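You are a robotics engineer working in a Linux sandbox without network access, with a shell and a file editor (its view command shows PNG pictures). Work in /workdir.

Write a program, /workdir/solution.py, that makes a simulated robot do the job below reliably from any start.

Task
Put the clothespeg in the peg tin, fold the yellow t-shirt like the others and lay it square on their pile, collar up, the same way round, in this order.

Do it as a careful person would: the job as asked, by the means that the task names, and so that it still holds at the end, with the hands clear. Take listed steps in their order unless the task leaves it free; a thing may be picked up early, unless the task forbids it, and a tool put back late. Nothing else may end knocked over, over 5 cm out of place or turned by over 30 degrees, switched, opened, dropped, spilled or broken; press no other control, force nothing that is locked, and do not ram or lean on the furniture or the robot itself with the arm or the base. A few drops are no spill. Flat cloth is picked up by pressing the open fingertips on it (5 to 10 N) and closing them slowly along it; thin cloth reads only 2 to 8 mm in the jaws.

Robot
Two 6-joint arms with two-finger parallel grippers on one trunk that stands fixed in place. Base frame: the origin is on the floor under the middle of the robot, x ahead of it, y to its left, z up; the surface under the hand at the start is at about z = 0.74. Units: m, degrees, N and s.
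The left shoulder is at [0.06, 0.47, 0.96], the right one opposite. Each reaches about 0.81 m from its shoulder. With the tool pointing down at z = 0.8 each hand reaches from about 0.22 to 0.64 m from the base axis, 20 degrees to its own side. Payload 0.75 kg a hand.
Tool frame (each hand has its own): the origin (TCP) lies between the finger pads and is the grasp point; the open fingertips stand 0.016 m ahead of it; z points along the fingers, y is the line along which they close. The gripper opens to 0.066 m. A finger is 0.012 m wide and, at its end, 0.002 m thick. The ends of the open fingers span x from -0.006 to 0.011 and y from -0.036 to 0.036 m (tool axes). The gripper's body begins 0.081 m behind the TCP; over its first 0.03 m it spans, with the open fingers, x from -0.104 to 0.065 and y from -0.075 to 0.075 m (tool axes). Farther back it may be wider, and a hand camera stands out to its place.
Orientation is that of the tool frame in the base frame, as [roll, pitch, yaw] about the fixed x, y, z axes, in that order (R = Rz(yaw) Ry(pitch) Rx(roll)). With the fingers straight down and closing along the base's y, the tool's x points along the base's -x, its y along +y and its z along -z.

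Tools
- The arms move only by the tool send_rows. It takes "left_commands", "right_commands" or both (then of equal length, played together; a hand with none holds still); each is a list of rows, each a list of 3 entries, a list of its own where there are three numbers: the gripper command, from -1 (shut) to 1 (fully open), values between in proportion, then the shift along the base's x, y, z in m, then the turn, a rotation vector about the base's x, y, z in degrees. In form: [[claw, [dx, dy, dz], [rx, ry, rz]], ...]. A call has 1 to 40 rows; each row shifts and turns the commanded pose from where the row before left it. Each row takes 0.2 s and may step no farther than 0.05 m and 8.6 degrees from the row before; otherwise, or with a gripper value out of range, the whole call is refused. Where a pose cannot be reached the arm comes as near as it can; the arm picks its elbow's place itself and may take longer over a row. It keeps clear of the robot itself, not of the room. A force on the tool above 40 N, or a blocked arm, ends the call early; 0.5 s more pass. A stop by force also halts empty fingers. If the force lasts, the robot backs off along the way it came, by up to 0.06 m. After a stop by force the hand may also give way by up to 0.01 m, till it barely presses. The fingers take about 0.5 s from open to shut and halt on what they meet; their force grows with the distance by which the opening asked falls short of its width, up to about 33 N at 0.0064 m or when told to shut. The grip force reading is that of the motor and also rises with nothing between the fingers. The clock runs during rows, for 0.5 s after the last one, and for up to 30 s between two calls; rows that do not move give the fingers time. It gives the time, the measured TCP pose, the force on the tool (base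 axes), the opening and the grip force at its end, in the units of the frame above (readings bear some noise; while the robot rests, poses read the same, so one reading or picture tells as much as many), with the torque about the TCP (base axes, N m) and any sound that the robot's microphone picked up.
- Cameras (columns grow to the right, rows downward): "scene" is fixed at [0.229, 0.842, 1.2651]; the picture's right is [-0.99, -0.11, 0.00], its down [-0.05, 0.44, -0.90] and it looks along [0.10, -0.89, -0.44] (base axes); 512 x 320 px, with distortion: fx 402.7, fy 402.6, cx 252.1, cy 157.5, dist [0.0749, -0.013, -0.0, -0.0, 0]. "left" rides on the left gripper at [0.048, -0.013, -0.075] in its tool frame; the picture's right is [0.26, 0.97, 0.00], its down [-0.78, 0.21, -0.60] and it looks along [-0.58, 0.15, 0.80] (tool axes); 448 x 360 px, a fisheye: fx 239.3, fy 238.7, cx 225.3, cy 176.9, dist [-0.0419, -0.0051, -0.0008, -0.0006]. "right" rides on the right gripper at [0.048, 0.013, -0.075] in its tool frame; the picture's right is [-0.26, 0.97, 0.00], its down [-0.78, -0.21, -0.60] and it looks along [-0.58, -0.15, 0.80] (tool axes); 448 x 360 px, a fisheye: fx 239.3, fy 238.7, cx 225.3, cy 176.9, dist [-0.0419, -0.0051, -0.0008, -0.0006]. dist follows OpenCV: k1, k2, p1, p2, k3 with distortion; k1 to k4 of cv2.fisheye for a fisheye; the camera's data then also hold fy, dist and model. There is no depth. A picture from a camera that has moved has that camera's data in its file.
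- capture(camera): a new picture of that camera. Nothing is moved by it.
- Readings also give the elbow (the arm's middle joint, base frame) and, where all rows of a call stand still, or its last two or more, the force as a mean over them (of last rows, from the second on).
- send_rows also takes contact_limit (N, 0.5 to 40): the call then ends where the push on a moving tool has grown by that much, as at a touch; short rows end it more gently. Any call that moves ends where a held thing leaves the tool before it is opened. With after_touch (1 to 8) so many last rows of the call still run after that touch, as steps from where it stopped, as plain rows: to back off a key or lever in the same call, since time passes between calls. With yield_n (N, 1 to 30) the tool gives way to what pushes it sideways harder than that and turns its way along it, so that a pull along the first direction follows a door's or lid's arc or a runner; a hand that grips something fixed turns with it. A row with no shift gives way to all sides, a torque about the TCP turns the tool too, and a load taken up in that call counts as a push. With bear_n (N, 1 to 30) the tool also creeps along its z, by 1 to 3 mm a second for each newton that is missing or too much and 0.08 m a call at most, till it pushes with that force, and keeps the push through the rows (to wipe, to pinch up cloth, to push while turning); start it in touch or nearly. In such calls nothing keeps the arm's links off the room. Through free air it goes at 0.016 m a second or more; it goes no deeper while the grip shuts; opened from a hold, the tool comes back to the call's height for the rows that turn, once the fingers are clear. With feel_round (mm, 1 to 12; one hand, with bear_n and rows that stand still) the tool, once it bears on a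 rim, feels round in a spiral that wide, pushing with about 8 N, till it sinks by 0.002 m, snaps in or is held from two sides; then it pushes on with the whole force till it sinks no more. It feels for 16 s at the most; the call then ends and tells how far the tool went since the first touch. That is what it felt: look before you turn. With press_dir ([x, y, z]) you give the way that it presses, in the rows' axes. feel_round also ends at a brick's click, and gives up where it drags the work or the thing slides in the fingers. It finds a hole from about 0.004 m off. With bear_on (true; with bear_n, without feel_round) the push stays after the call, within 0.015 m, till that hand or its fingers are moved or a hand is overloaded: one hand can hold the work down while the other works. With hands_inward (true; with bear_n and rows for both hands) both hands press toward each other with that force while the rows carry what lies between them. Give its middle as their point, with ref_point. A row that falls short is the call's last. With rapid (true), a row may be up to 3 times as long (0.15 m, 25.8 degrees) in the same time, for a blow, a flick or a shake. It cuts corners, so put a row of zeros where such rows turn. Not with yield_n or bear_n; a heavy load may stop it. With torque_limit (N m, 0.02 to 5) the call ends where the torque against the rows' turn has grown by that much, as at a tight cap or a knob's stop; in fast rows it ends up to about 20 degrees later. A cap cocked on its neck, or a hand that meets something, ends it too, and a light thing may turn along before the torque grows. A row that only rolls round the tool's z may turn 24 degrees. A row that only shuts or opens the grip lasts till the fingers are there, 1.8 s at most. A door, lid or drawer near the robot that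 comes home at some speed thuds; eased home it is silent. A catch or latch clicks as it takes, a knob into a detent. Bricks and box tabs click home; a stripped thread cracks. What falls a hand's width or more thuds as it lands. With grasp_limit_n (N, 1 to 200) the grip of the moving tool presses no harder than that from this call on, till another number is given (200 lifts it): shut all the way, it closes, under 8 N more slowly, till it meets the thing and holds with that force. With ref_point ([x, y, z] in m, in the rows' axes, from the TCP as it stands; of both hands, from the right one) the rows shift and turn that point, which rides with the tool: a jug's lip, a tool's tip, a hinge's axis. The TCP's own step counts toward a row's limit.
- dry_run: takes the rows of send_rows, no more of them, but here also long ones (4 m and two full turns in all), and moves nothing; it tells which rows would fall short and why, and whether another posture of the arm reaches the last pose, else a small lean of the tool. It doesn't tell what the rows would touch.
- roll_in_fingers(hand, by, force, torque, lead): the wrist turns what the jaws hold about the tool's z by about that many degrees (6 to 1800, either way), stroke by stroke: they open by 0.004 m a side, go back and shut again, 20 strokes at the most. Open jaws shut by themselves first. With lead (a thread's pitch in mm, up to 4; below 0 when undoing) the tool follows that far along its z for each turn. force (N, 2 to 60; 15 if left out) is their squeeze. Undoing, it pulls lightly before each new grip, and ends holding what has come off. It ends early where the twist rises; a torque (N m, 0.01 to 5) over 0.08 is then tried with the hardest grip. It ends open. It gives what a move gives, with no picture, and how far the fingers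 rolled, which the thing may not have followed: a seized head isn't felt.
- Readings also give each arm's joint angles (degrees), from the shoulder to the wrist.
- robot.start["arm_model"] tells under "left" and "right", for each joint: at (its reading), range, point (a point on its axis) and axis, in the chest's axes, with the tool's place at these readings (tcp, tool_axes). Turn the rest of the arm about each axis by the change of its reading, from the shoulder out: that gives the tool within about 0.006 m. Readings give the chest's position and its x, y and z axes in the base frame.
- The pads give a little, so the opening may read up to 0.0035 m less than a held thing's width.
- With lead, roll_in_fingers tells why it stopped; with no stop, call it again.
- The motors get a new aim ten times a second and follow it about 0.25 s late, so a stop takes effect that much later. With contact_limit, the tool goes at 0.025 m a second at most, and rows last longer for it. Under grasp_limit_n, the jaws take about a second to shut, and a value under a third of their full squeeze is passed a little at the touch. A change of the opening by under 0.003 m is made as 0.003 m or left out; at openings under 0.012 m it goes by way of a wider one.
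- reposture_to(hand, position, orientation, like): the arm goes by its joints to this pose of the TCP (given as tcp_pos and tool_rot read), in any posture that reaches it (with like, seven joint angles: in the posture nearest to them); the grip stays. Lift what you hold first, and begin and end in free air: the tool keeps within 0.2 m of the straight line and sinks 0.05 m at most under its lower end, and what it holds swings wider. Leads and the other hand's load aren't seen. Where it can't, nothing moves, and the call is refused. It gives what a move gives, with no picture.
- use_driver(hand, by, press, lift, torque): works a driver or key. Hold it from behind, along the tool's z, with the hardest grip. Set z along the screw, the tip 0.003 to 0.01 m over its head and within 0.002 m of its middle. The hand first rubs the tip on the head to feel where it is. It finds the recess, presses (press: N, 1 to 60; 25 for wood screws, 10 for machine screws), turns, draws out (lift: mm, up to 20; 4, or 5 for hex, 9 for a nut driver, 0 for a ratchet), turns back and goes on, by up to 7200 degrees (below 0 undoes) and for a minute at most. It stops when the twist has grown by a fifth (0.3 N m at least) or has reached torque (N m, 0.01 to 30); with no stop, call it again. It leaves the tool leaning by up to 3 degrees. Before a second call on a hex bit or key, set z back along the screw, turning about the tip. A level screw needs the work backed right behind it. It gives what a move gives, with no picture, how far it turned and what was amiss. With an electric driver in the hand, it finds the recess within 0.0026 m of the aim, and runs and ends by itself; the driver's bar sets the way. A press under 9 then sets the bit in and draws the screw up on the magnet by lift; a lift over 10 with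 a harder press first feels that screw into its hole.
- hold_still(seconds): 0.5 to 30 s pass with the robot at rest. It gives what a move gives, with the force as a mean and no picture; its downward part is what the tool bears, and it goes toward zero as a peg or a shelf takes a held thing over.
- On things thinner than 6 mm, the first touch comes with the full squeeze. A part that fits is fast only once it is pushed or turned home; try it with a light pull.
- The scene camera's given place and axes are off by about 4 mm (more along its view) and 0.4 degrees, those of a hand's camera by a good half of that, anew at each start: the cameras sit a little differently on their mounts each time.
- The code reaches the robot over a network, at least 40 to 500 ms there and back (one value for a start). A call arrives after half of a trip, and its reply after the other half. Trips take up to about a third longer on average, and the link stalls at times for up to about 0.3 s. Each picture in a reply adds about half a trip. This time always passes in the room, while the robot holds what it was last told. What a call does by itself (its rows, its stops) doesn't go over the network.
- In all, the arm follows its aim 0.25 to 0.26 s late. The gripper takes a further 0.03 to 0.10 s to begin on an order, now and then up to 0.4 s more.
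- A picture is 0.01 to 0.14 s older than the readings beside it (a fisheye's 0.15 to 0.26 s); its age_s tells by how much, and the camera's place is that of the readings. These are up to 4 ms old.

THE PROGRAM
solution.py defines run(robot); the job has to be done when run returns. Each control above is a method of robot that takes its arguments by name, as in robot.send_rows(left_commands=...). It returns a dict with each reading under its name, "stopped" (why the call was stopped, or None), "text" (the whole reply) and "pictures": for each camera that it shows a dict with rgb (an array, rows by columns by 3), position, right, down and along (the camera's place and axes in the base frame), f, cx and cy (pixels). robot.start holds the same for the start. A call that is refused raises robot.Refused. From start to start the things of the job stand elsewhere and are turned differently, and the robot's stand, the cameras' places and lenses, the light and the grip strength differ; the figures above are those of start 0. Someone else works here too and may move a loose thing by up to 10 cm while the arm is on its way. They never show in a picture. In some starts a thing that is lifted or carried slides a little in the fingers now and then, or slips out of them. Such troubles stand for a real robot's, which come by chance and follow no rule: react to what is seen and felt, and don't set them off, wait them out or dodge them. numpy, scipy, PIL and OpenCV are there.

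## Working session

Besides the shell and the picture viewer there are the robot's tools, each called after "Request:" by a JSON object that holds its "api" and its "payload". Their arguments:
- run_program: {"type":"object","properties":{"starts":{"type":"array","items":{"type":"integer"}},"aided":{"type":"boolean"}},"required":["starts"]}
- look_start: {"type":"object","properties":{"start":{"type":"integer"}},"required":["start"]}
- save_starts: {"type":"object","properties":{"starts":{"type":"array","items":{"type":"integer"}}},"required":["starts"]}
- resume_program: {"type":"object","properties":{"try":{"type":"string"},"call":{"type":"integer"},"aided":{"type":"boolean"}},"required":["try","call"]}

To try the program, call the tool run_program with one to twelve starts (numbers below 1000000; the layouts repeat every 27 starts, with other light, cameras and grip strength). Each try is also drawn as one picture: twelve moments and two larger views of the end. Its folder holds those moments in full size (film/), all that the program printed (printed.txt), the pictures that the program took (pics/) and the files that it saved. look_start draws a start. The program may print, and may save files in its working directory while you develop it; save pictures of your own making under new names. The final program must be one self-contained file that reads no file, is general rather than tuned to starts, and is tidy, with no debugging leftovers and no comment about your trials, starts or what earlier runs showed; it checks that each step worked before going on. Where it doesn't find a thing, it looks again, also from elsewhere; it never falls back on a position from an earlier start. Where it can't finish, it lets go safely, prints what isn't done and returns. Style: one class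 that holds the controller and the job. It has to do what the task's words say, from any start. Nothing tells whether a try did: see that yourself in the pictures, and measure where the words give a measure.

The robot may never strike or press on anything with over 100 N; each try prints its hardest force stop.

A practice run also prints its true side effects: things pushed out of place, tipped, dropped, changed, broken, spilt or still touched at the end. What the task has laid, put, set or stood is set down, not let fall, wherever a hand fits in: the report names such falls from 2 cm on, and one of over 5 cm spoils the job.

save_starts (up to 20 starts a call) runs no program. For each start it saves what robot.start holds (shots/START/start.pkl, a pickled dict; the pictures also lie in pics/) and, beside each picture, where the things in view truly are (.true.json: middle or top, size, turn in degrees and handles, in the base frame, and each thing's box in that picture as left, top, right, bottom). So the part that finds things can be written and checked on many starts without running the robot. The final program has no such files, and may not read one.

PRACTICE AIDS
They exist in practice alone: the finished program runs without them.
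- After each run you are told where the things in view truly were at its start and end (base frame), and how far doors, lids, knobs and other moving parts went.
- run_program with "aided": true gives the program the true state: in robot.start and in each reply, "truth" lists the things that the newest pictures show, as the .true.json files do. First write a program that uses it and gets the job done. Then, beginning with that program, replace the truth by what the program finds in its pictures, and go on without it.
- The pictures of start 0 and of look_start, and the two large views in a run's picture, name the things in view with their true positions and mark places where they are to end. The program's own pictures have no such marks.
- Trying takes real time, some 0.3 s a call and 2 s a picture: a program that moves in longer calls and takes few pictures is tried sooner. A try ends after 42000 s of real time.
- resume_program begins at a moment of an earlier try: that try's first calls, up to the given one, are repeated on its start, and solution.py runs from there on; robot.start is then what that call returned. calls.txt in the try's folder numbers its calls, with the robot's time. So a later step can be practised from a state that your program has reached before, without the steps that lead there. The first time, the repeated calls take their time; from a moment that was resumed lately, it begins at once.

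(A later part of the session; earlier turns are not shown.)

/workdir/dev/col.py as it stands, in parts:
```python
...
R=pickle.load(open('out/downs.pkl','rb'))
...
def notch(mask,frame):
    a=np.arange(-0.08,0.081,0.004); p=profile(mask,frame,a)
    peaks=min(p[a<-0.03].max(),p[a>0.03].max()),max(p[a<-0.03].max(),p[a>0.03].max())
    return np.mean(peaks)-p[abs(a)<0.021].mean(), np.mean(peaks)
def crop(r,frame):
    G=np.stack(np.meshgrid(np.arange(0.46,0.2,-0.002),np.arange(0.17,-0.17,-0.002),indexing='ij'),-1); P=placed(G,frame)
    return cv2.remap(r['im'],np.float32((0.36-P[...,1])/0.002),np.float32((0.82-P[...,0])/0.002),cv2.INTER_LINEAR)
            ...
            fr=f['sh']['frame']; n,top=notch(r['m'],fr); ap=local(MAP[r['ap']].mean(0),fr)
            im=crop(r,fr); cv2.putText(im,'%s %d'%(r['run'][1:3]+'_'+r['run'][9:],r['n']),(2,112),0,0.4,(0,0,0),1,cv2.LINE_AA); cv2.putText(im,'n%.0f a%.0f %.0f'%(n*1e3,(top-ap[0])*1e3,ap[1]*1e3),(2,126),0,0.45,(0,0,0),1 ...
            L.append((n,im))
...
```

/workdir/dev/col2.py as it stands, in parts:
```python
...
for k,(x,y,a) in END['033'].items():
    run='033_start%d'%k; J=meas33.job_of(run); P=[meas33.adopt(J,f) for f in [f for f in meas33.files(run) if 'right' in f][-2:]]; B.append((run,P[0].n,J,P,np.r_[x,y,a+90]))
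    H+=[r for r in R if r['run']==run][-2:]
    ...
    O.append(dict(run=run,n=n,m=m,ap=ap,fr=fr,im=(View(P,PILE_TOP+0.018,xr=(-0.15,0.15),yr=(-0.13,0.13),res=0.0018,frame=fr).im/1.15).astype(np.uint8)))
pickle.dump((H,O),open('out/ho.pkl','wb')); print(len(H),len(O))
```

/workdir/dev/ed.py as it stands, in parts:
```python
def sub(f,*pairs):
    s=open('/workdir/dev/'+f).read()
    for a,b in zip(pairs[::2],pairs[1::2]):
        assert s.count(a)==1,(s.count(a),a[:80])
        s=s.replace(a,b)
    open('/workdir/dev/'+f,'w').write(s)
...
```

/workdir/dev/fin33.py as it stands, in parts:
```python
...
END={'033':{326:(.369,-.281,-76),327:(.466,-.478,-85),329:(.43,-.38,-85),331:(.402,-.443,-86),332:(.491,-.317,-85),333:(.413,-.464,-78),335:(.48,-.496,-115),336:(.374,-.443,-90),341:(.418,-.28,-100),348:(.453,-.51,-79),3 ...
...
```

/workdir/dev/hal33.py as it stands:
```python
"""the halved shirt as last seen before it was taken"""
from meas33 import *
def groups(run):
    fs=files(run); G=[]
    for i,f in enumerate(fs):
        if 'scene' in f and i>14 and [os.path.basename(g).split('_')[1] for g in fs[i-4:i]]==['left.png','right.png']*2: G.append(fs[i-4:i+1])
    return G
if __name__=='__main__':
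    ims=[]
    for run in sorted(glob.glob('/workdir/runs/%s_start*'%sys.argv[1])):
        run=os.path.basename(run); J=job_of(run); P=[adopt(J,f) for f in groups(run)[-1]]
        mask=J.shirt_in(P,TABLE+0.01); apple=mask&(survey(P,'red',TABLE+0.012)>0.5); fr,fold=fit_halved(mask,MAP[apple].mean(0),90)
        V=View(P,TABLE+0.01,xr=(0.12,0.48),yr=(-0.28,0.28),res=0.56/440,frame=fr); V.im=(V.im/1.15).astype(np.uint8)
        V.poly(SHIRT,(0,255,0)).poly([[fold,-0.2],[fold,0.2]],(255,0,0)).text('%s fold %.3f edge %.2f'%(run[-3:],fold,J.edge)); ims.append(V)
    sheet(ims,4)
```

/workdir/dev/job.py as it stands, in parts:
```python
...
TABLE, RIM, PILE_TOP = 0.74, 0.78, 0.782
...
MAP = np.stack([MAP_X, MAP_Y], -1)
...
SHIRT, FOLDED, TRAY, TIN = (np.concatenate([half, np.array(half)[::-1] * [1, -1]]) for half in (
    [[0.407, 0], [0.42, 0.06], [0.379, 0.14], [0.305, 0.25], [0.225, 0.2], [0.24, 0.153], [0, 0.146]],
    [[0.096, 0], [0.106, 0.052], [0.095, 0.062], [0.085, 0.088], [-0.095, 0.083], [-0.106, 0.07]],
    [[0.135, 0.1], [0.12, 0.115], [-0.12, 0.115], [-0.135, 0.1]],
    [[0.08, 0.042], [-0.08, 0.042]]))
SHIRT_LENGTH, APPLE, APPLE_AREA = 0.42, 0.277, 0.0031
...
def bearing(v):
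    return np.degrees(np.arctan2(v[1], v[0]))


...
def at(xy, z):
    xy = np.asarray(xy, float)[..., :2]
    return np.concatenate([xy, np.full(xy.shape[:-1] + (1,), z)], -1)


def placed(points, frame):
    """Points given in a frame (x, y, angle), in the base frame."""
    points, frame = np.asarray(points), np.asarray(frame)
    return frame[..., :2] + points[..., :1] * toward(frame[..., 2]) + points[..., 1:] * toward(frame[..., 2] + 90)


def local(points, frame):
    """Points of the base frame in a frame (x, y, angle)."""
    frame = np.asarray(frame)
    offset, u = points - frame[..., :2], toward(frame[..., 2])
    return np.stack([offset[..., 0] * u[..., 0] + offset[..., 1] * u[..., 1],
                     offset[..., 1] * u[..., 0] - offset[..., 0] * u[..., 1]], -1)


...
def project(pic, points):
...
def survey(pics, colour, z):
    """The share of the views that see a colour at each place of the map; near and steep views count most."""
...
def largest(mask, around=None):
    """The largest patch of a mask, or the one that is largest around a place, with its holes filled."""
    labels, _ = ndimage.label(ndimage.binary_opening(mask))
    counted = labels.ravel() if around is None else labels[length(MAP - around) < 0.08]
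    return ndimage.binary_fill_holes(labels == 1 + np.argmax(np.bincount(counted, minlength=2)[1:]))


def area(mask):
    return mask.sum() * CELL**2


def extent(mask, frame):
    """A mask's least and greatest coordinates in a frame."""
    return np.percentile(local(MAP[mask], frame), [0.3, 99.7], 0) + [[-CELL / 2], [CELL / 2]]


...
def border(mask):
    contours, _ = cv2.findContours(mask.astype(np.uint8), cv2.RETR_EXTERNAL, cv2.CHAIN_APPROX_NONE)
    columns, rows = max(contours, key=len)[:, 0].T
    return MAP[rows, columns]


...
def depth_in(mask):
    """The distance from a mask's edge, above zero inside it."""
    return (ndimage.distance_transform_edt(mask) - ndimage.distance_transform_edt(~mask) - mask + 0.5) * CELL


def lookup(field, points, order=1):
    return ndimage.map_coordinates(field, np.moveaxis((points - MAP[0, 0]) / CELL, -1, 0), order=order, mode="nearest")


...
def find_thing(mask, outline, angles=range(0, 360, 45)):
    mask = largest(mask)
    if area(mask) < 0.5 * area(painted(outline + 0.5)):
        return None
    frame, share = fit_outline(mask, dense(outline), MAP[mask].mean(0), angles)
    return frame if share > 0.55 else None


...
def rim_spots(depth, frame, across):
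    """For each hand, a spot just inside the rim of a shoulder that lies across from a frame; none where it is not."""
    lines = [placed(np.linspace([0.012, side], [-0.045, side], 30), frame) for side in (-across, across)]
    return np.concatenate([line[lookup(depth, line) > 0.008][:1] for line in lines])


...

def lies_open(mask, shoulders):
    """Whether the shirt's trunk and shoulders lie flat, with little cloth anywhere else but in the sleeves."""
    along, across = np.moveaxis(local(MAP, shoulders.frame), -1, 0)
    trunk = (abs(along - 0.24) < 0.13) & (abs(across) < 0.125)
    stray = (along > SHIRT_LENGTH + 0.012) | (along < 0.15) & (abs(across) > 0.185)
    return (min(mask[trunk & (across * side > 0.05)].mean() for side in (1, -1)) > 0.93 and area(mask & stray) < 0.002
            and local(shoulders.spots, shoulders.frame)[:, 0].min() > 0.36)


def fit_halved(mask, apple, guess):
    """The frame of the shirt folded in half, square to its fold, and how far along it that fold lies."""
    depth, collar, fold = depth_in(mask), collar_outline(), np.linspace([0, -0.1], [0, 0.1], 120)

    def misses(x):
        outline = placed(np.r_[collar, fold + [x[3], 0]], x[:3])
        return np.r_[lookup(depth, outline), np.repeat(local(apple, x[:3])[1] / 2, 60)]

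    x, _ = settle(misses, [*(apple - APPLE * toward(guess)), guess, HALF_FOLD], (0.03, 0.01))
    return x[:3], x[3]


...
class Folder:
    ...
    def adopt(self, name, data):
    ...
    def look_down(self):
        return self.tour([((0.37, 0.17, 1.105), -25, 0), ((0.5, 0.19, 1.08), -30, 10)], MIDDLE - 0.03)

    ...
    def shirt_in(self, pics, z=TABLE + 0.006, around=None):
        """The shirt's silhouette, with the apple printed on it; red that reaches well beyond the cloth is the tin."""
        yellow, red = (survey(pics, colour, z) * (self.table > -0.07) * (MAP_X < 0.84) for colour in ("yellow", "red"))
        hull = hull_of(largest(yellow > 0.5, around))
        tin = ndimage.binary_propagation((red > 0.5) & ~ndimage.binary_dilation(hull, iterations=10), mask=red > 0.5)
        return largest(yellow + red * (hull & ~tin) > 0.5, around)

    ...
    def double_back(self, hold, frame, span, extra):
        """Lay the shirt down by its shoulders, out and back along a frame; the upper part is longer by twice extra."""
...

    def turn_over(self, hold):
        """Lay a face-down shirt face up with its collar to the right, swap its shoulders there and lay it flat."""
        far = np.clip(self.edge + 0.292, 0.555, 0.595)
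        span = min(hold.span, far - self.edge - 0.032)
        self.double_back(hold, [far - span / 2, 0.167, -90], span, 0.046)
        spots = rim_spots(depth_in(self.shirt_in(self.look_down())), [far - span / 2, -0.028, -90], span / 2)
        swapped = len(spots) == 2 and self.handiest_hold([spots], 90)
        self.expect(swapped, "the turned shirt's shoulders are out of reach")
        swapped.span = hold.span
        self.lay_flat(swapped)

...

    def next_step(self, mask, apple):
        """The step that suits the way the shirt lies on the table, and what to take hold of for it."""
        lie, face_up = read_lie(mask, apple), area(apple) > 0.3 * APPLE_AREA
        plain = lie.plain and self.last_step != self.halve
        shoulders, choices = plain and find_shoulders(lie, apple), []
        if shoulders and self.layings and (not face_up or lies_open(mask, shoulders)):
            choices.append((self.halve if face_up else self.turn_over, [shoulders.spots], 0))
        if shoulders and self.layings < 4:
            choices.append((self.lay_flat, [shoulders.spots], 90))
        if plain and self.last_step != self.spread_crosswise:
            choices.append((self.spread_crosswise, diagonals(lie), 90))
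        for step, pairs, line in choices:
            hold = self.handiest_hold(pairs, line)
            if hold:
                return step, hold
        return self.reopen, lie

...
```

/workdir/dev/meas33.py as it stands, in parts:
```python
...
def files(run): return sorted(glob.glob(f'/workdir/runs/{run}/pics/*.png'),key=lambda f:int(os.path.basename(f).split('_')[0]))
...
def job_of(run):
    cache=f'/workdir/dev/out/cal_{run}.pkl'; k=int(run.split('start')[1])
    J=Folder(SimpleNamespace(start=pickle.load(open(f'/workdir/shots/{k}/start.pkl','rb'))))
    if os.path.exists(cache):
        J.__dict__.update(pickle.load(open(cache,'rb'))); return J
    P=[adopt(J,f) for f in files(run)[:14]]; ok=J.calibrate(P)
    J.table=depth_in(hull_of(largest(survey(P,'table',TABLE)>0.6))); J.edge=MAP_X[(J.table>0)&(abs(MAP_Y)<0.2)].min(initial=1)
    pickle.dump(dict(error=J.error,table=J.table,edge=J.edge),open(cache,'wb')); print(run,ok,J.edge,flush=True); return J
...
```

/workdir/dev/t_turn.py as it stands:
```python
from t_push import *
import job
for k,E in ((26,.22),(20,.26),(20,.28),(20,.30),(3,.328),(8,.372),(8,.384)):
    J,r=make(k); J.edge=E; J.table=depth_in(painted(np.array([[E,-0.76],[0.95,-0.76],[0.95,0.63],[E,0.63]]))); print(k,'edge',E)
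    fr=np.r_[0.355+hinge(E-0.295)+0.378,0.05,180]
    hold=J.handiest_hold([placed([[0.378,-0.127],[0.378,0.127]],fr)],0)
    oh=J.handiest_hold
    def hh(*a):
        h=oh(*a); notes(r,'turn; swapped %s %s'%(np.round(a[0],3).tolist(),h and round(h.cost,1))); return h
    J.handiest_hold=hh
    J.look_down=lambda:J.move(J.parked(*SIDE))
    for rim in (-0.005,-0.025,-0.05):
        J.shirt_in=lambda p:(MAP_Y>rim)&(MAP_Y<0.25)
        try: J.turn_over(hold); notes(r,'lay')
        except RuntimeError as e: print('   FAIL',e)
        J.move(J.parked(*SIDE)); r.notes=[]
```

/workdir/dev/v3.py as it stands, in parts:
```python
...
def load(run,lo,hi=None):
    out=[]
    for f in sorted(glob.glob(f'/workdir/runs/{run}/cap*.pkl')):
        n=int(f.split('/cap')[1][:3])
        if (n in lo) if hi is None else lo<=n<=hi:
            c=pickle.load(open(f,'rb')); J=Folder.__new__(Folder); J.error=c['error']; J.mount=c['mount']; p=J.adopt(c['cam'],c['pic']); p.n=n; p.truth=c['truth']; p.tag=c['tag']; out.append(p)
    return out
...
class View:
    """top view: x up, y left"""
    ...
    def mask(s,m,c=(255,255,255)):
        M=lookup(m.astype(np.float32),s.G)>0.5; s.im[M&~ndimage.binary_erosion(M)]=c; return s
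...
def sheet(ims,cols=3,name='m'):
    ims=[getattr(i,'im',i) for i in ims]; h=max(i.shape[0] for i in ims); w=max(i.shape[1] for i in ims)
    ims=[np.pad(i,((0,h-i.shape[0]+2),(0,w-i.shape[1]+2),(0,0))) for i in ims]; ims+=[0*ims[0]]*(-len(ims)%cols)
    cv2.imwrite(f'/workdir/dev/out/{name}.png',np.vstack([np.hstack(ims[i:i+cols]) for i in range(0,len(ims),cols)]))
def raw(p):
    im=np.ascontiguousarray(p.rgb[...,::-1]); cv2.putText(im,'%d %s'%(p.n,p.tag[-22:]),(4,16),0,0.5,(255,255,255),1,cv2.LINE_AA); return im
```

View /workdir/dev/out/m.png

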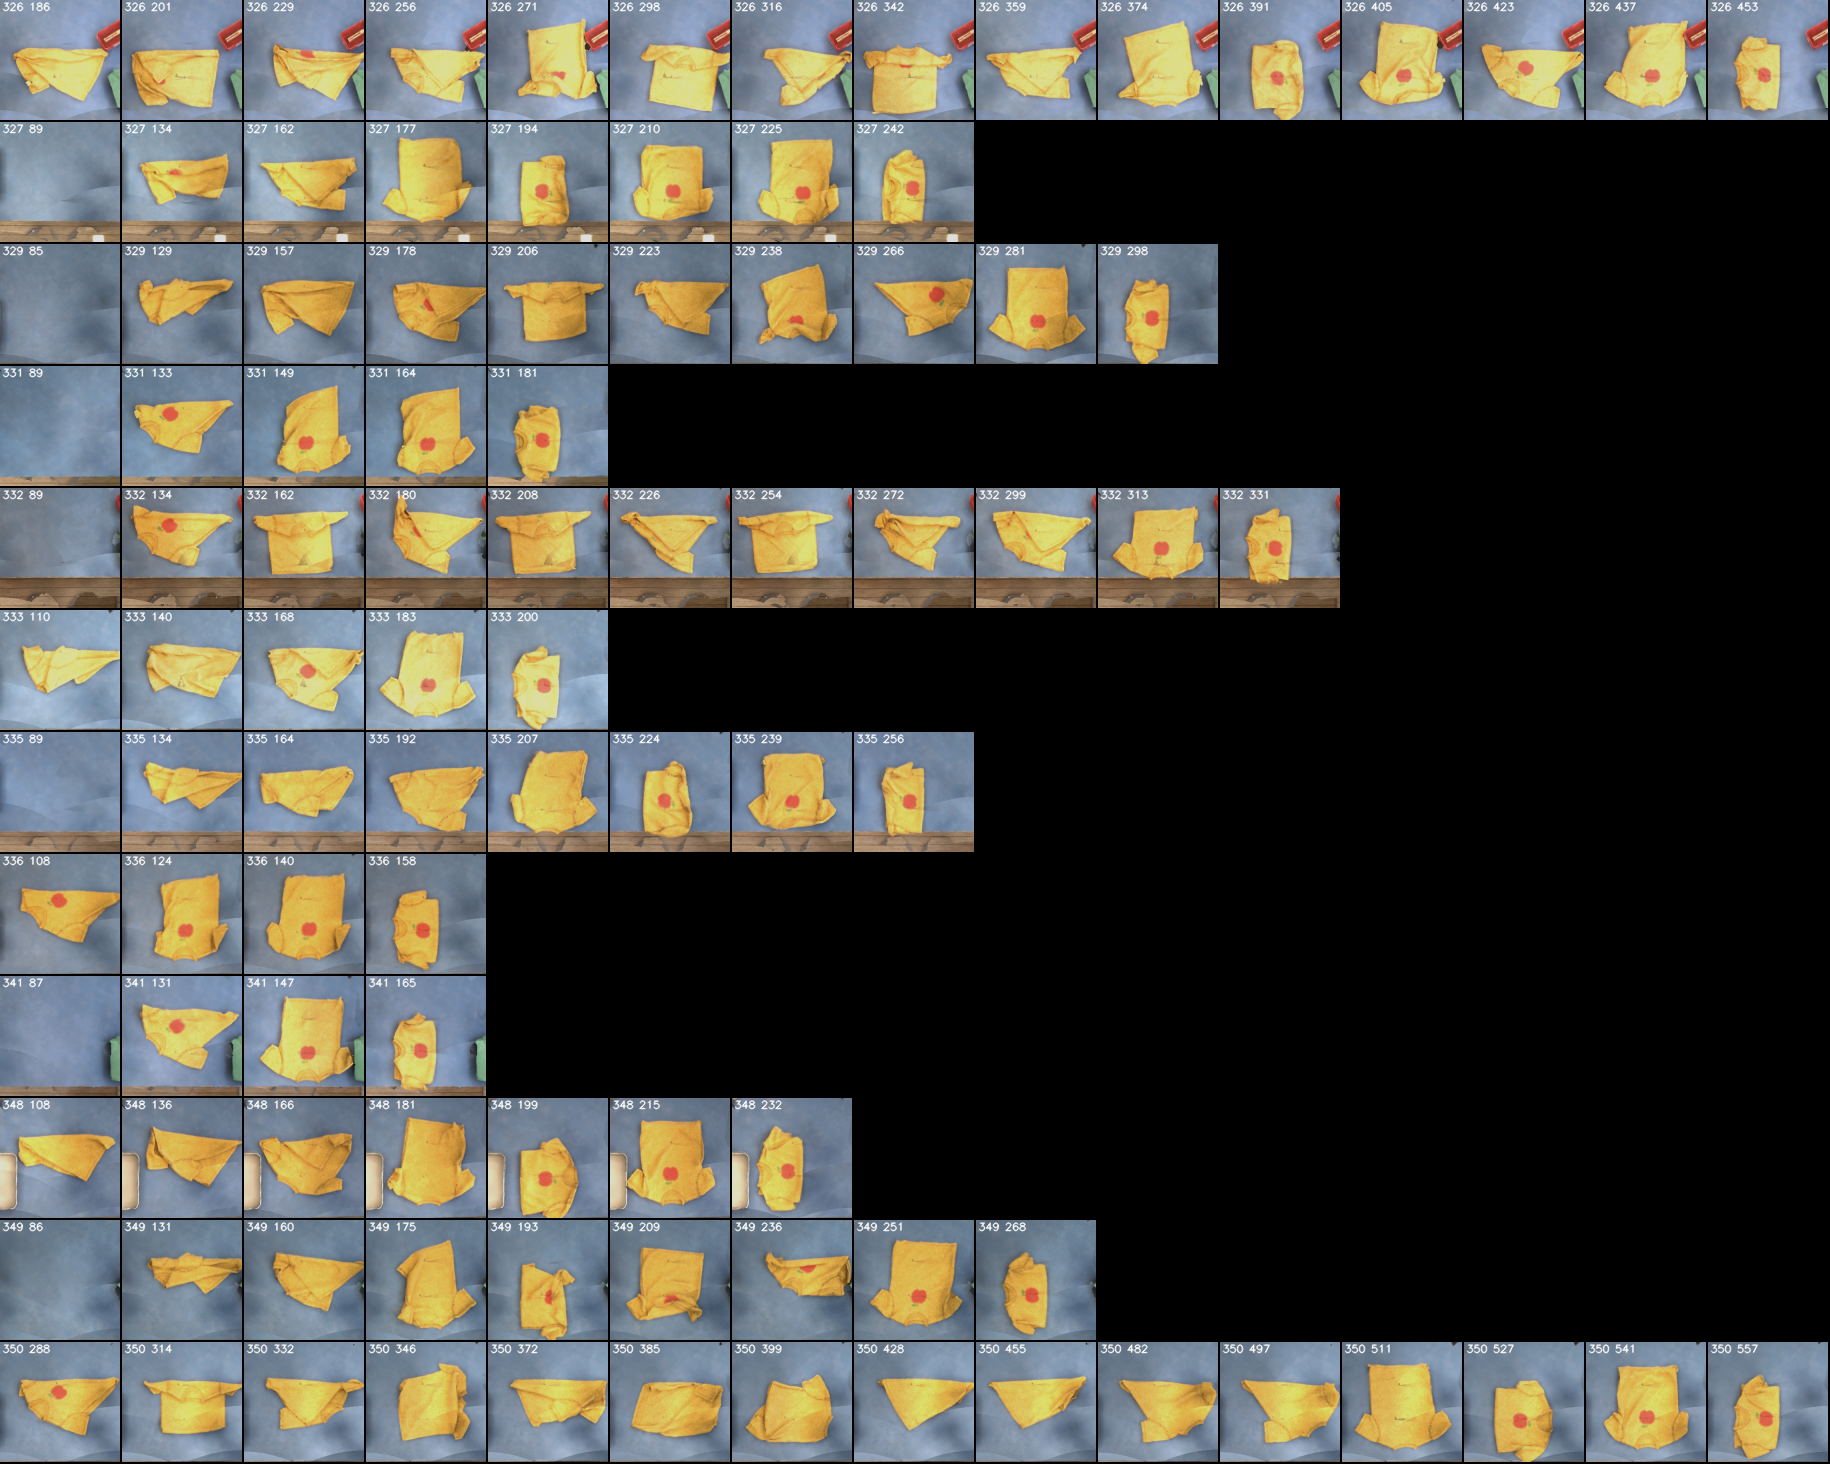

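```bash
cd /workdir/dev; sleep 60; cat out/col2.txt; while pgrep -f col2.py >/dev/null; do sleep 5; done; cat out/col2.txt; cat > col3.py <<'E'
from col import *
H,O=pickle.load(open('out/ho.pkl','rb'))
L=[]
for r in H:
    if area(r['ap2'])<0.7*APPLE_AREA: continue
    c=MAP[r['ap2']].mean(0); fr,fold=fit_halved(r['m2'],c,90); n,top=notch(r['m2'],fr); ap=local(c,fr)
    im=crop(r,fr)[:120]; cv2.putText(im,'%s %d'%(r['run'][1:3]+'_'+r['run'][9:],r['n']),(2,102),0,0.4,(0,0,0),1,cv2.LINE_AA); cv2.putText(im,'n%.0f a%.0f L%.0f'%(n*1e3,(top-ap[0])*1e3,(0.42-fold)*1e3),(2,116),0,0.45,(0,0,0),1,cv2.LINE_AA)
    L.append((n,im))
L.sort(key=lambda l:l[0]); print(len(L),np.round([l[0]*1e3 for l in L])); sheet([l[1] for l in L[:60]],10)
L=[]
for r in O:
    if area(r['ap'])<0.7*APPLE_AREA: continue
    c=MAP[r['ap']].mean(0); e=extent(r['m'],r['fr']); fr=np.r_[placed([e[1,0]-0.42,e[:,1].mean()],r['fr']),r['fr'][2]]; n,top=notch(r['m'],fr); ap=local(c,fr)
    im=r['im'].copy(); cv2.putText(im,'%s %d'%(r['run'][1:3]+'_'+r['run'][9:],r['n']),(2,12),0,0.4,(255,255,255),1,cv2.LINE_AA); cv2.putText(im,'n%.0f a%.0f'%(n*1e3,(top-ap[0])*1e3),(32,140),0,0.45,(0,0,0),1,cv2.LINE_AA)
    L.append((n,im))
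L.sort(key=lambda l:l[0]); print(len(L),np.round([l[0]*1e3 for l in L])); sheet([l[1] for l in L[:72]],12,'m2')
E
python col3.py
```

```text
60 24
60 24
60 [-1. -1. -0.  0.  0.  0.  1.  1.  1.  2.  4.  4.  4.  5.  6.  6.  7.  7.
  7.  8.  8.  8.  8.  9.  9.  9.  9.  9.  9. 10. 10. 10. 10. 10. 11. 11.
 11. 11. 11. 11. 11. 11. 11. 11. 11. 12. 12. 12. 12. 12. 12. 12. 12. 12.
 13. 13. 13. 14. 14. 14.]
24 [ 2.  6.  8.  9. 10. 10. 10. 11. 11. 12. 12. 12. 12. 13. 13. 13. 15. 15.
 15. 16. 20. 24. 25. 30.]
```

View /workdir/dev/out/m.png

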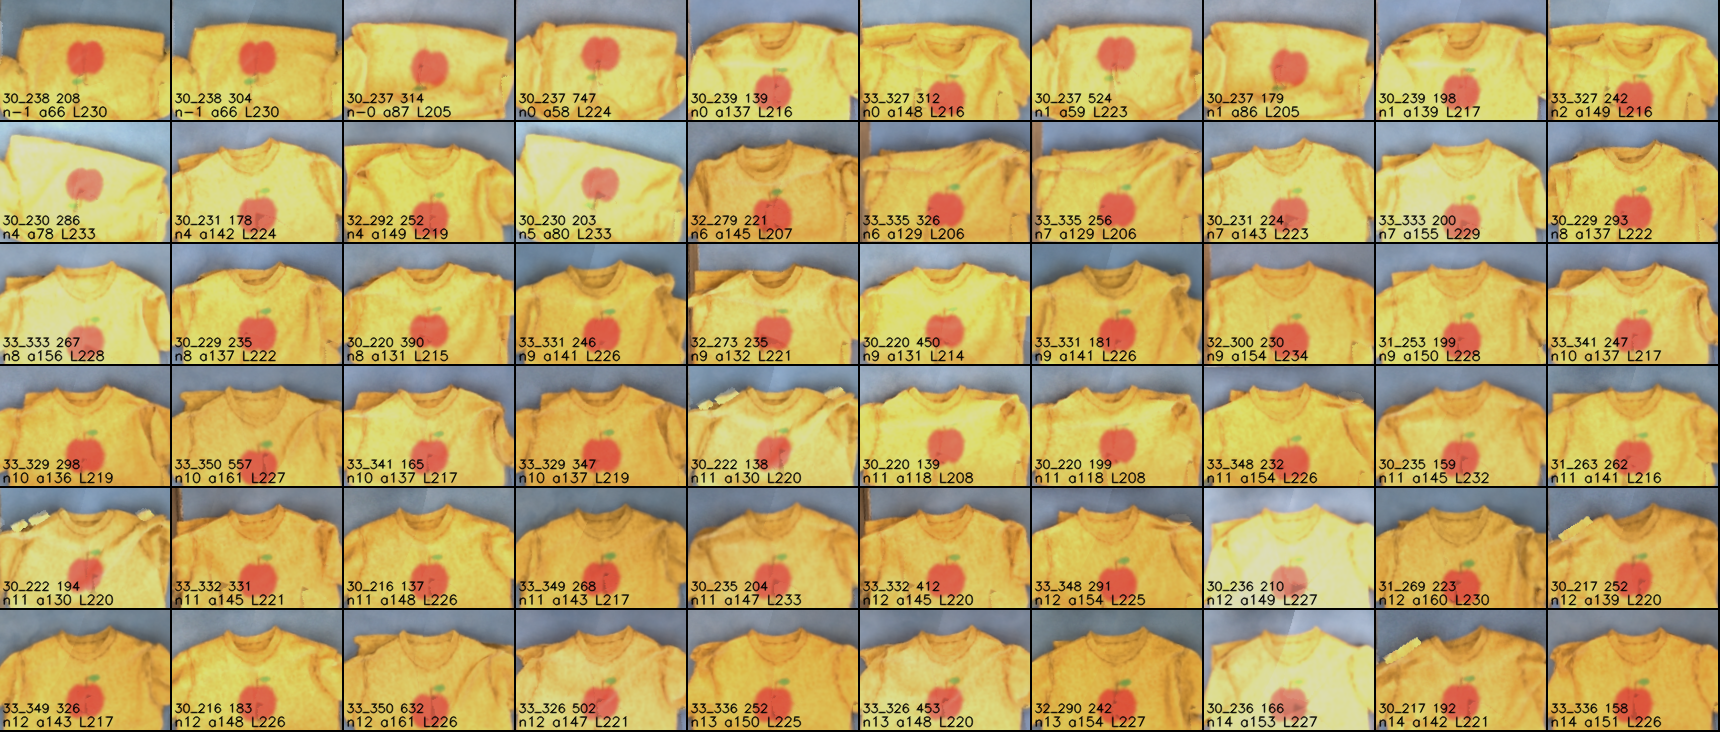

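View /workdir/dev/out/m2.png

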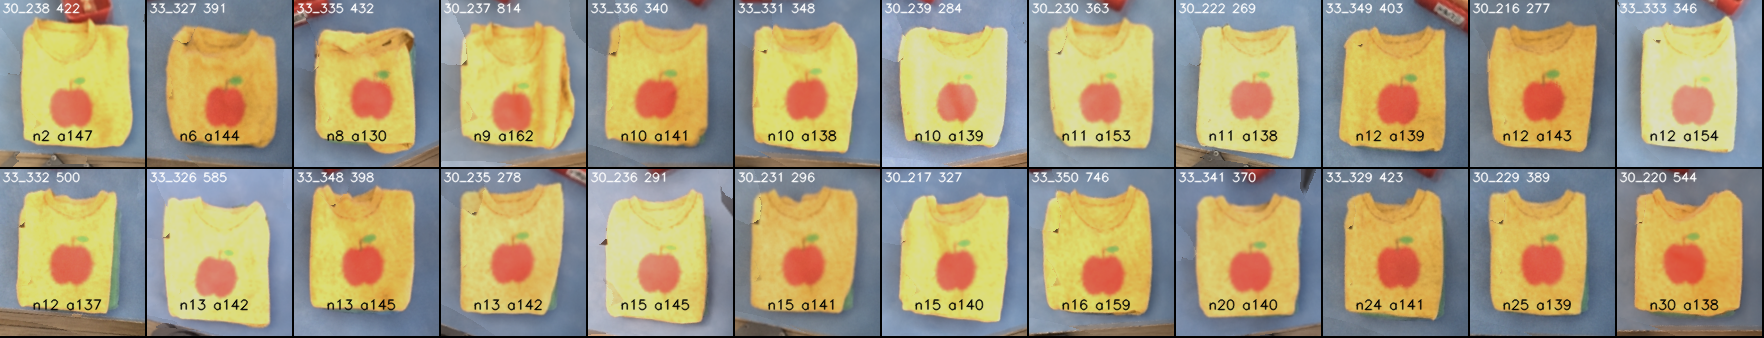

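```bash
cd /workdir/dev; cat > turns.py <<'E'
from col import *
ims=[]
for k,n in ((326,391),(348,199),(349,193),(350,527),(327,194),(335,224)):
    i=[i for i,r in enumerate(R) if r['run']=='033_start%d'%k and r['n']==n][0]
    for q in R[i-1:i+2]:
        im=q['im'].copy(); cv2.putText(im,'%s %d e%.2f'%(q['run'][9:],q['n'],q['edge']),(2,14),0,0.5,(255,255,255),1,cv2.LINE_AA); ims.append(im)
sheet(ims,6)
print(sorted({(int(r['run'][9:])%27,round(float(r['edge']),2)) for r in R}))
E
python turns.py; cat ed.py mk.sh; cat t_push.py | head -40
```

```text
[(0, 0.22), (1, 0.27), (2, 0.22), (3, 0.32), (3, 0.33), (4, 0.27), (5, 0.22), (6, 0.27), (7, 0.27), (8, 0.38), (9, 0.22), (9, 0.23), (10, 0.28), (11, 0.32), (11, 0.33), (12, 0.22), (13, 0.22), (14, 0.22), (15, 0.28), (17, 0.27), (19, 0.27), (20, 0.26), (20, 0.27), (21, 0.27), (22, 0.27), (22, 0.28), (23, 0.27), (24, 0.22), (25, 0.22), (26, 0.22), (26, 0.23)]
def sub(f,*pairs):
    s=open('/workdir/dev/'+f).read()
    for a,b in zip(pairs[::2],pairs[1::2]):
        assert s.count(a)==1,(s.count(a),a[:80])
        s=s.replace(a,b)
    open('/workdir/dev/'+f,'w').write(s)
def between(f,a,b,new):
    s=open('/workdir/dev/'+f).read(); assert s.count(a)==1,a; i=s.index(a); j=s.index(b,i+1)
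    open('/workdir/dev/'+f,'w').write(s[:i]+new+s[j:])
#!/bin/bash
cd /workdir/dev; cat part1.py part2.py $(ls part3.py 2>/dev/null) > job.py
from fake import *
import glob,time,collections
def layout(k):
    T={}
    for f in glob.glob(f'/workdir/shots/{k}/pics/*.true.json'):
        for t in json.load(open(f))['things']: T[t['name']]=t
    return T
L={3:((.466,-.482,3),(.711,-.341,-73),.324),26:((.377,-.443,5),(.607,-.356,-82),.224)}
def lay(k):
    if k in L: return L[k]
    T=layout(k); g,t=T['folded green t-shirt'],T.get('wash tin',T.get('peg tin'))
    return (*g['centre'][:2],g['yaw']+90),(*t.get('top',t.get('centre'))[:2],t['yaw']),{8:.372,12:.212,2:.24,5:.22,7:.26,6:.264}.get(k,.275)
def make(k):
    pile,tin,E=lay(k); r=Fake(k); J=Folder(r)
    J.things={'pile':block(pile,FOLDED,PILE_TOP),'tin':block(tin,TIN,RIM+0.005),'tray':block([0.45,0.535,0],TRAY,RIM)}
    J.table=depth_in(painted(np.array([[E,-0.76],[0.95,-0.76],[0.95,0.63],[E,0.63]]))); J.edge=E
    J.homes={'pile':J.things['pile'].frame.copy()}; r.things=[J.things['tin'],J.things['tray']]
    def find(near): J.things['pile'].frame=near; print('.',end='')
    J.find_pile=find
    J.move(J.parked(*SIDE)); r.notes=[]
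    return J,r
def halved_at(E,ang):
    fold=0.2; o=np.array([max(0.45,E+0.15),MIDDLE-0.012])+(0.012-0.088-fold)*toward(ang); fr=np.r_[o,ang]
    sh=painted(placed(SHIRT,fr))&(local(MAP,fr)[...,0]>fold)
    return SimpleNamespace(frame=fr,fold=fold,mask=sh,top='left' if ang>0 else 'right')
import job
_st=job.stance; faults=[]
def st(*a,**k):
    r=_st(*a,**k); faults.append((r.fault,r.effort)); return r
job.stance=st
def notes(r,what):
    print('   fault/effort',np.max(faults+[(0,0)],0).round(4),end=''); faults.clear()
    print('  ',what,'t=%.0f'%(r.rows*0.2),dict(collections.Counter(' '.join(n.split()[:-1]) for n in r.notes)),sorted(set(r.notes))[:3]); r.notes=[]; r.rows=0
if __name__=='__main__':
  for k in map(int,sys.argv[1:]):
    for ang in (90,-90):
        J,r=make(k); print(k,ang,J.homes['pile'],J.things['tin'].frame,J.edge)
        halved=halved_at(J.edge,ang); J.read_halved=lambda a:halved
        t=time.time(); near=max(0.345,J.edge+0.06); sh=SimpleNamespace(spots=np.array([[near,0.05-0.127],[near,0.05+0.127]]))
        try:
```

View /workdir/dev/out/m.png

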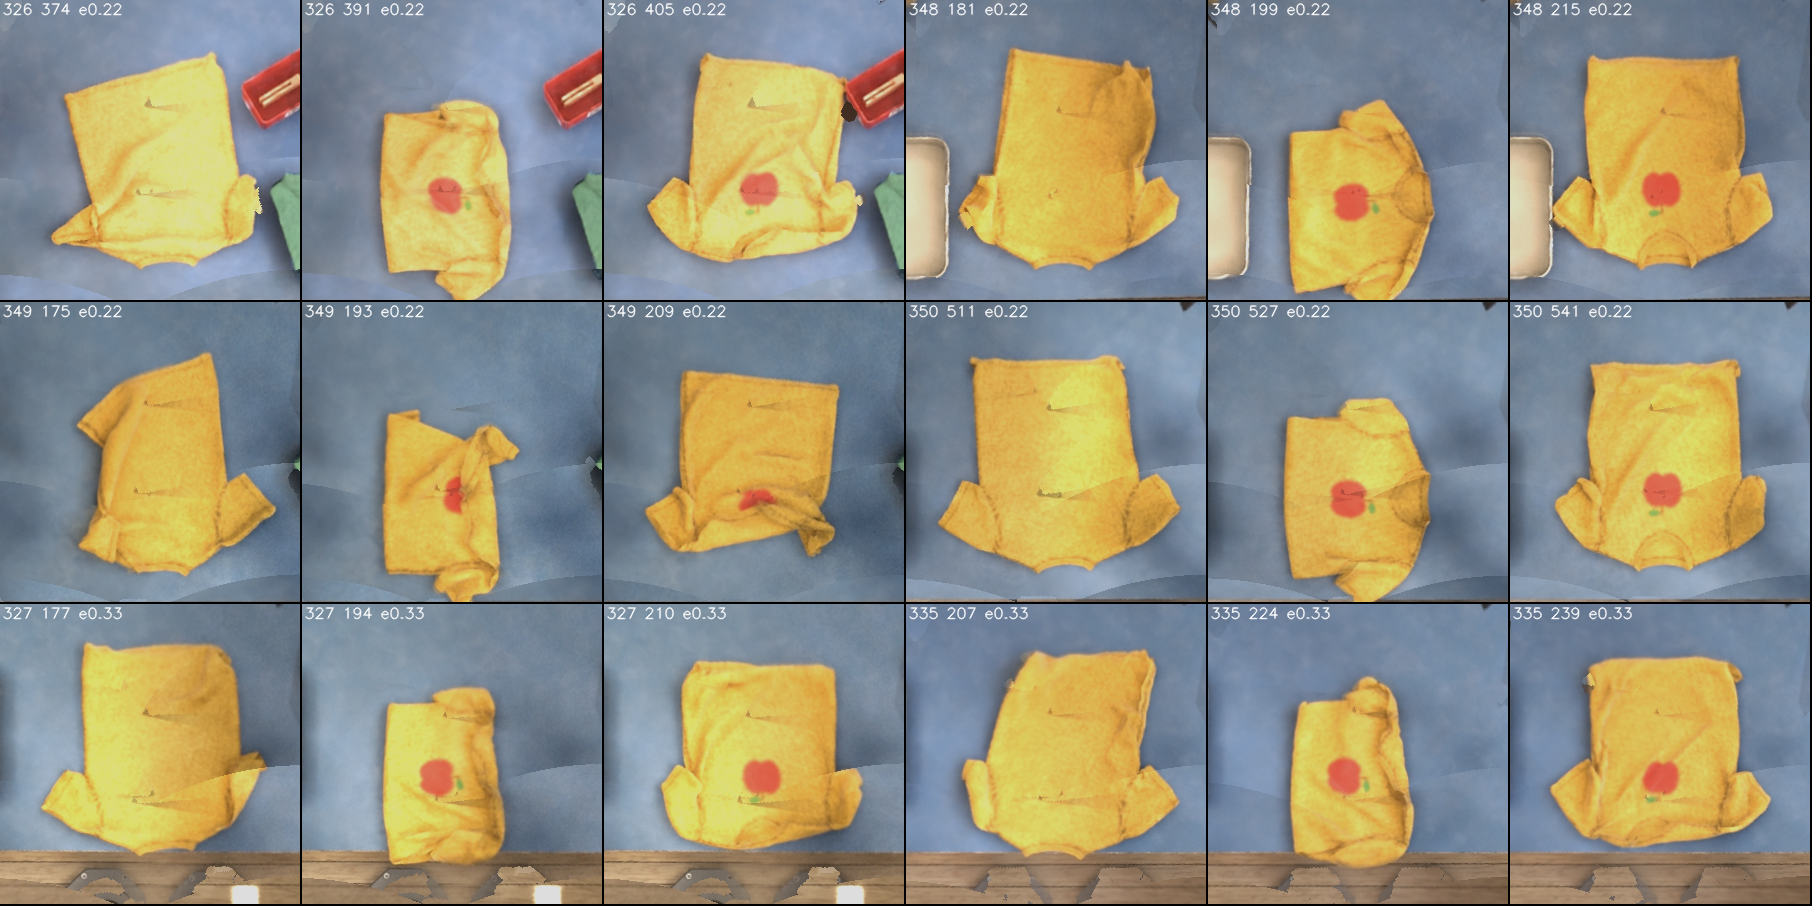

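```bash
cd /workdir/dev; python - <<'E'
from ed import *
import re
f=[p for p in ('part1.py','part2.py','part3.py') if 'def lies_open' in open(p).read()][0]
sub(f,'def fit_halved(','''def collar_shows(depth, apple, frame):
    """Whether the cloth's edge has the collar's two peaks and its dip, at their full distance from the apple."""
    grid = np.stack(np.meshgrid(np.arange(0.3, 0.47, 0.001), np.linspace(-0.08, 0.08, 41)), -1)
    edge = np.where(lookup(depth, placed(grid, frame)) > 0, grid[..., 0], 0).max(1)
    peaks = (edge[:13].max() + edge[-13:].max()) / 2
    return peaks - edge[15:26].mean() > 0.0065 and peaks - local(MAP[apple].mean(0), frame)[0] > 0.135


def fit_halved(''')
f=[p for p in ('part1.py','part2.py','part3.py') if 'def next_step' in open(p).read()][0]
sub(f,'''        if shoulders and self.layings and (not face_up or lies_open(mask, shoulders)):
            choices.append((self.halve if face_up else self.turn_over, [shoulders.spots], 0))
''','''        if shoulders and self.layings:
            if not face_up:
                choices.append((self.turn_over, [shoulders.spots], 0))
            elif lies_open(mask, shoulders) and collar_shows(lie.depth, apple, shoulders.frame):
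                choices.append((self.halve, [shoulders.spots], 0))
''')
f=[p for p in ('part1.py','part2.py','part3.py') if 'def turn_over' in open(p).read()][0]
sub(f,'''        span = min(hold.span, far - self.edge - 0.032)
        self.double_back(hold, [far - span / 2, 0.167, -90], span, 0.046)
        spots = rim_spots(depth_in(self.shirt_in(self.look_down())), [far - span / 2, -0.028, -90], span / 2)
''','''        room = min(hold.span, far - self.edge - 0.032)
        span = min(hold.span, room + 0.03)
        self.double_back(hold, [far - span / 2, 0.167, -90], span, 0.046)
        spots = rim_spots(depth_in(self.shirt_in(self.look_down())), [far - room / 2, -0.028, -90], room / 2)
''','        swapped.span = hold.span\n','        swapped.span = hold.span - span + room\n')
E
./mk.sh; diff job.py ../solution.py
cat > col4.py <<'E'
from col import *
import hal33,meas33,final,os
from fin33 import END
for r in R:
    f=r['f']
    if f and f['sh'] and f['up'] and f['open'] and not collar_shows(depth_in(r['m']),r['ap'],f['sh']['frame']): print('rejected',r['run'],r['n'])
for k,(x,y,a) in END['033'].items():
    run='033_start%d'%k; J=meas33.job_of(run); fs=meas33.files(run); last=fs.index(hal33.groups(run)[-1][-1]); rs=[f for f in fs[last:] if 'right' in f]; out=[]
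    for pair in (rs[:2],rs[2:4],rs[-4:-2],rs[-2:]):
        P=[meas33.adopt(J,f) for f in pair]; m=J.shirt_in(P,PILE_TOP+0.015); ap=m&(survey(P,'red',PILE_TOP+0.028)>0.5)
        g=largest(m|(survey(P,'green',PILE_TOP-0.005)>0.5)&(J.table>-0.04)); c=MAP[ap].mean(0); fr=find_thing(g,FOLDED*1.05,bearing(MAP[m].mean(0)-c)+np.array([-30,0,30]))
        if fr is None: out.append('none'); continue
        e=extent(m,fr); f2=np.r_[placed([e[1,0]-0.42,e[:,1].mean()],fr),fr[2]]; n,top=notch(m,f2)
        out.append('%.0f (n%.0f a%.0f)'%((e[1,0]-local(c,fr)[0])*1e3,n*1e3,(top-local(c,f2)[0])*1e3))
    print(k,*out,sep='  ',flush=True)
E
time python col4.py; python t_turn.py 2>&1 | cut -c1-200 | tail -24
```

```text
546,553d545
< def collar_shows(depth, apple, frame):
<     """Whether the cloth's edge has the collar's two peaks and its dip, at their full distance from the apple."""
<     grid = np.stack(np.meshgrid(np.arange(0.3, 0.47, 0.001), np.linspace(-0.08, 0.08, 41)), -1)
<     edge = np.where(lookup(depth, placed(grid, frame)) > 0, grid[..., 0], 0).max(1)
<     peaks = (edge[:13].max() + edge[-13:].max()) / 2
<     return peaks - edge[15:26].mean() > 0.0065 and peaks - local(MAP[apple].mean(0), frame)[0] > 0.135
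< 
< 
1281,1282c1273
<         room = min(hold.span, far - self.edge - 0.032)
<         span = min(hold.span, room + 0.03)
---
>         span = min(hold.span, far - self.edge - 0.032)
1284c1275
<         spots = rim_spots(depth_in(self.shirt_in(self.look_down())), [far - room / 2, -0.028, -90], room / 2)
---
>         spots = rim_spots(depth_in(self.shirt_in(self.look_down())), [far - span / 2, -0.028, -90], span / 2)
1287c1278
<         swapped.span = hold.span - span + room
---
>         swapped.span = hold.span
1428,1432c1419,1420
<         if shoulders and self.layings:
<             if not face_up:
<                 choices.append((self.turn_over, [shoulders.spots], 0))
<             elif lies_open(mask, shoulders) and collar_shows(lie.depth, apple, shoulders.frame):
<                 choices.append((self.halve, [shoulders.spots], 0))
---
>         if shoulders and self.layings and (not face_up or lies_open(mask, shoulders)):
>             choices.append((self.halve if face_up else self.turn_over, [shoulders.spots], 0))
rejected 032_start279 205
rejected 032_start281 230
rejected 032_start292 122
rejected 033_start327 225
rejected 033_start335 239
326  142 (n11 a143)  142 (n9 a144)  144 (n11 a142)  143 (n14 a143)
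327  147 (n3 a144)  146 (n2 a144)  145 (n6 a144)  146 (n6 a143)
329  145 (n18 a142)  143 (n17 a141)  139 (n23 a140)  141 (n24 a141)
331  141 (n5 a140)  143 (n9 a144)  139 (n9 a138)  138 (n9 a137)
332  138 (n12 a139)  137 (n9 a138)  135 (n13 a136)  135 (n13 a137)
333  159 (n15 a161)  157 (n10 a157)  158 (n14 a156)  158 (n12 a154)
335  129 (n6 a129)  129 (n6 a129)  129 (n7 a129)  130 (n8 a130)
336  139 (n9 a141)  140 (n9 a141)  140 (n9 a139)  141 (n11 a142)
   fault/effort [9.0000e-04 4.8959e+00]   lay t=17 {} []
   fault/effort [3.0000e-04 3.2649e+00]   turn; swapped [[[0.333, -0.04], [0.592, -0.04]]] 3.6 t=23 {} []
   fault/effort [3.0000e-04 4.8952e+00]   lay t=17 {} []
3 edge 0.328
   fault/effort [1.6000e-03 4.8266e+00]   turn; swapped [[[0.36, 0.003], [0.595, 0.003]]] 6.3 t=22 {} []
   fault/effort [1.6000e-03 4.8266e+00]   lay t=17 {} []
   fault/effort [8.0000e-04 3.4507e+00]   turn; swapped [[[0.36, -0.016], [0.595, -0.016]]] 5.0 t=23 {} []
   fault/effort [8.0000e-04 4.7018e+00]   lay t=17 {} []
   fault/effort [3.0000e-04 3.2948e+00]   turn; swapped [[[0.36, -0.04], [0.595, -0.04]]] 3.8 t=23 {} []
   fault/effort [3.0000e-04 4.6987e+00]   lay t=17 {} []
8 edge 0.372
   fault/effort [1.5000e-03 5.0653e+00]   turn; swapped [[[0.404, 0.003], [0.595, 0.003]]] 6.6 t=23 {} []
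   fault/effort [1.5000e-03 5.0653e+00]   lay t=17 {} []
   fault/effort [8.0000e-04 3.7987e+00]   turn; swapped [[[0.404, -0.016], [0.595, -0.016]]] 5.3 t=23 {} []
   fault/effort [8.0000e-04 4.2766e+00]   lay t=17 {} []
   fault/effort [4.0000e-04 3.4255e+00]   turn; swapped [[[0.404, -0.04], [0.595, -0.04]]] 4.1 t=23 {} []
   fault/effort [4.0000e-04 4.2524e+00]   lay t=17 {'gap': 2} ['gap 0.002', 'gap 0.003']
8 edge 0.384
   fault/effort [1.300e-03 5.285e+00]   turn; swapped [[[0.416, 0.003], [0.595, 0.003]]] 6.8 t=23 {} []
   fault/effort [1.300e-03 5.285e+00]   lay t=17 {} []
   fault/effort [1.0000e-03 3.9408e+00]   turn; swapped [[[0.416, -0.016], [0.595, -0.016]]] 5.4 t=23 {} []
   fault/effort [1.00e-03 4.17e+00]   lay t=17 {} []
   fault/effort [5.000e-04 3.472e+00]   turn; swapped [[[0.416, -0.04], [0.595, -0.04]]] 4.3 t=23 {} []
   fault/effort [5.0000e-04 4.1674e+00]   lay t=16 {} []/workdir/dev/col4.py:11: RuntimeWarning: Mean of empty slice.
  g=largest(m|(survey(P,'green',PILE_TOP-0.005)>0.5)&(J.table>-0.04)); c=MAP[ap].mean(0); fr=find_thing(g,FOLDED*1.05,bearing(MAP[m].mean(0)-c)+np.array([-30,0,30]))
numpy/_core/_methods.py:136: RuntimeWarning: invalid value encountered in divide
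  ret = um.true_divide(
Traceback (most recent call last):
  File "/workdir/dev/col4.py", line 11, in <module>
    g=largest(m|(survey(P,'green',PILE_TOP-0.005)>0.5)&(J.table>-0.04)); c=MAP[ap].mean(0); fr=find_thing(g,FOLDED*1.05,bearing(MAP[m].mean(0)-c)+np.array([-30,0,30]))
                                                                                               ~~~~~~~~~~^^^^^^^^^^^^^^^^^^^^^^^^^^^^^^^^^^^^^^^^^^^^^^^^^^^^^^^^^^^^^^
  File "/workdir/dev/job.py", line 410, in find_thing
    frame, share = fit_outline(mask, dense(outline), MAP[mask].mean(0), angles)
                   ~~~~~~~~~~~^^^^^^^^^^^^^^^^^^^^^^^^^^^^^^^^^^^^^^^^^^^^^^^^^
  File "/workdir/dev/job.py", line 401, in fit_outline
    frame, _ = min((settle(lambda x: lookup(depth, placed(points, x)), [*middle, angle]) for angle in angles),
               ~~~^^^^^^^^^^^^^^^^^^^^^^^^^^^^^^^^^^^^^^^^^^^^^^^^^^^^^^^^^^^^^^^^^^^^^^^^^^^^^^^^^^^^^^^^^^^^
  File "/workdir/dev/job.py", line 401, in <genexpr>
    frame, _ = min((settle(lambda x: lookup(depth, placed(points, x)), [*middle, angle]) for angle in angles),
                    ~~~~~~^^^^^^^^^^^^^^^^^^^^^^^^^^^^^^^^^^^^^^^^^^^^^^^^^^^^^^^^^^^^^^
  File "/workdir/dev/job.py", line 392, in settle
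    result = least_squares(lambda y: misses(x + (y - 10) * size), np.full(len(x), 10.0), loss="cauchy",
ValueError: Residuals are not finite in the initial point.

real	0m13.775s
user	0m12.419s
sys	0m1.497s
```

```bash
cd /workdir/dev; grep -n "gap" fake.py; cp job.py out/job_new.py; cp ../solution.py job.py; python t_turn.py 2>&1 | cut -c1-200 | tail -14 | grep -n "gap\|edge"; ./mk.sh; cat > col5.py <<'E'
from col import *
import hal33,meas33
run='033_start341'; J=meas33.job_of(run); fs=meas33.files(run); last=fs.index(hal33.groups(run)[-1][-1]); rs=[f for f in fs[last:] if 'right' in f]
ims=[]
for pair in (rs[:2],rs[2:4],rs[-4:-2],rs[-2:]):
    P=[meas33.adopt(J,f) for f in pair]; m=J.shirt_in(P,PILE_TOP+0.015); print([p.n for p in P],area(m),MAP[m].mean(0)); ims+=[raw(p) for p in P]
sheet(ims,4)
E
python col5.py
```

```text
26:            a,b=s.balls('left'),s.balls('right'); gap=np.min(length(a[:,None,:3]-b[:,:3])-a[:,None,3]-b[:,3])
27:            if gap<0.005: s.notes.append('gap %.3f'%gap)
1:8 edge 0.372
7:   fault/effort [4.0000e-04 4.0803e+00]   lay t=17 {'gap': 2} ['gap 0.004']
8:8 edge 0.384
[267, 270] 0.034688 [0.67278598 0.70044834]
[282, 284] 0.03768 [ 0.40945902 -0.3291414 ]
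[366, 368] 0.037728 [ 0.41052926 -0.27676506]
[370, 372] 0.037823999999999997 [ 0.40994078 -0.27705922]
```

```bash
cd /workdir/dev; cat > col5.py <<'E'
from col import *
import hal33,meas33
run='033_start341'; J=meas33.job_of(run); fs=meas33.files(run); last=fs.index(hal33.groups(run)[-1][-1]); rs=[f for f in fs[last:] if 'right' in f]
P=[meas33.adopt(J,f) for f in rs[:2]]; m=J.shirt_in(P,PILE_TOP+0.015); ims=[]
for p in P:
    im=raw(p); 
    for uv in project(p,at(border(m),PILE_TOP+0.015)): cv2.circle(im,(int(uv[0]),int(uv[1])),1,(255,0,255),-1)
    ims.append(im)
ims.append(View(P,PILE_TOP+0.015,xr=(0.15,0.95),yr=(-0.6,0.79),res=0.003).mask(m).mask(J.table>0,(0,255,0)))
sheet(ims,3)
E
python col5.py
```

```text
(no output)
```

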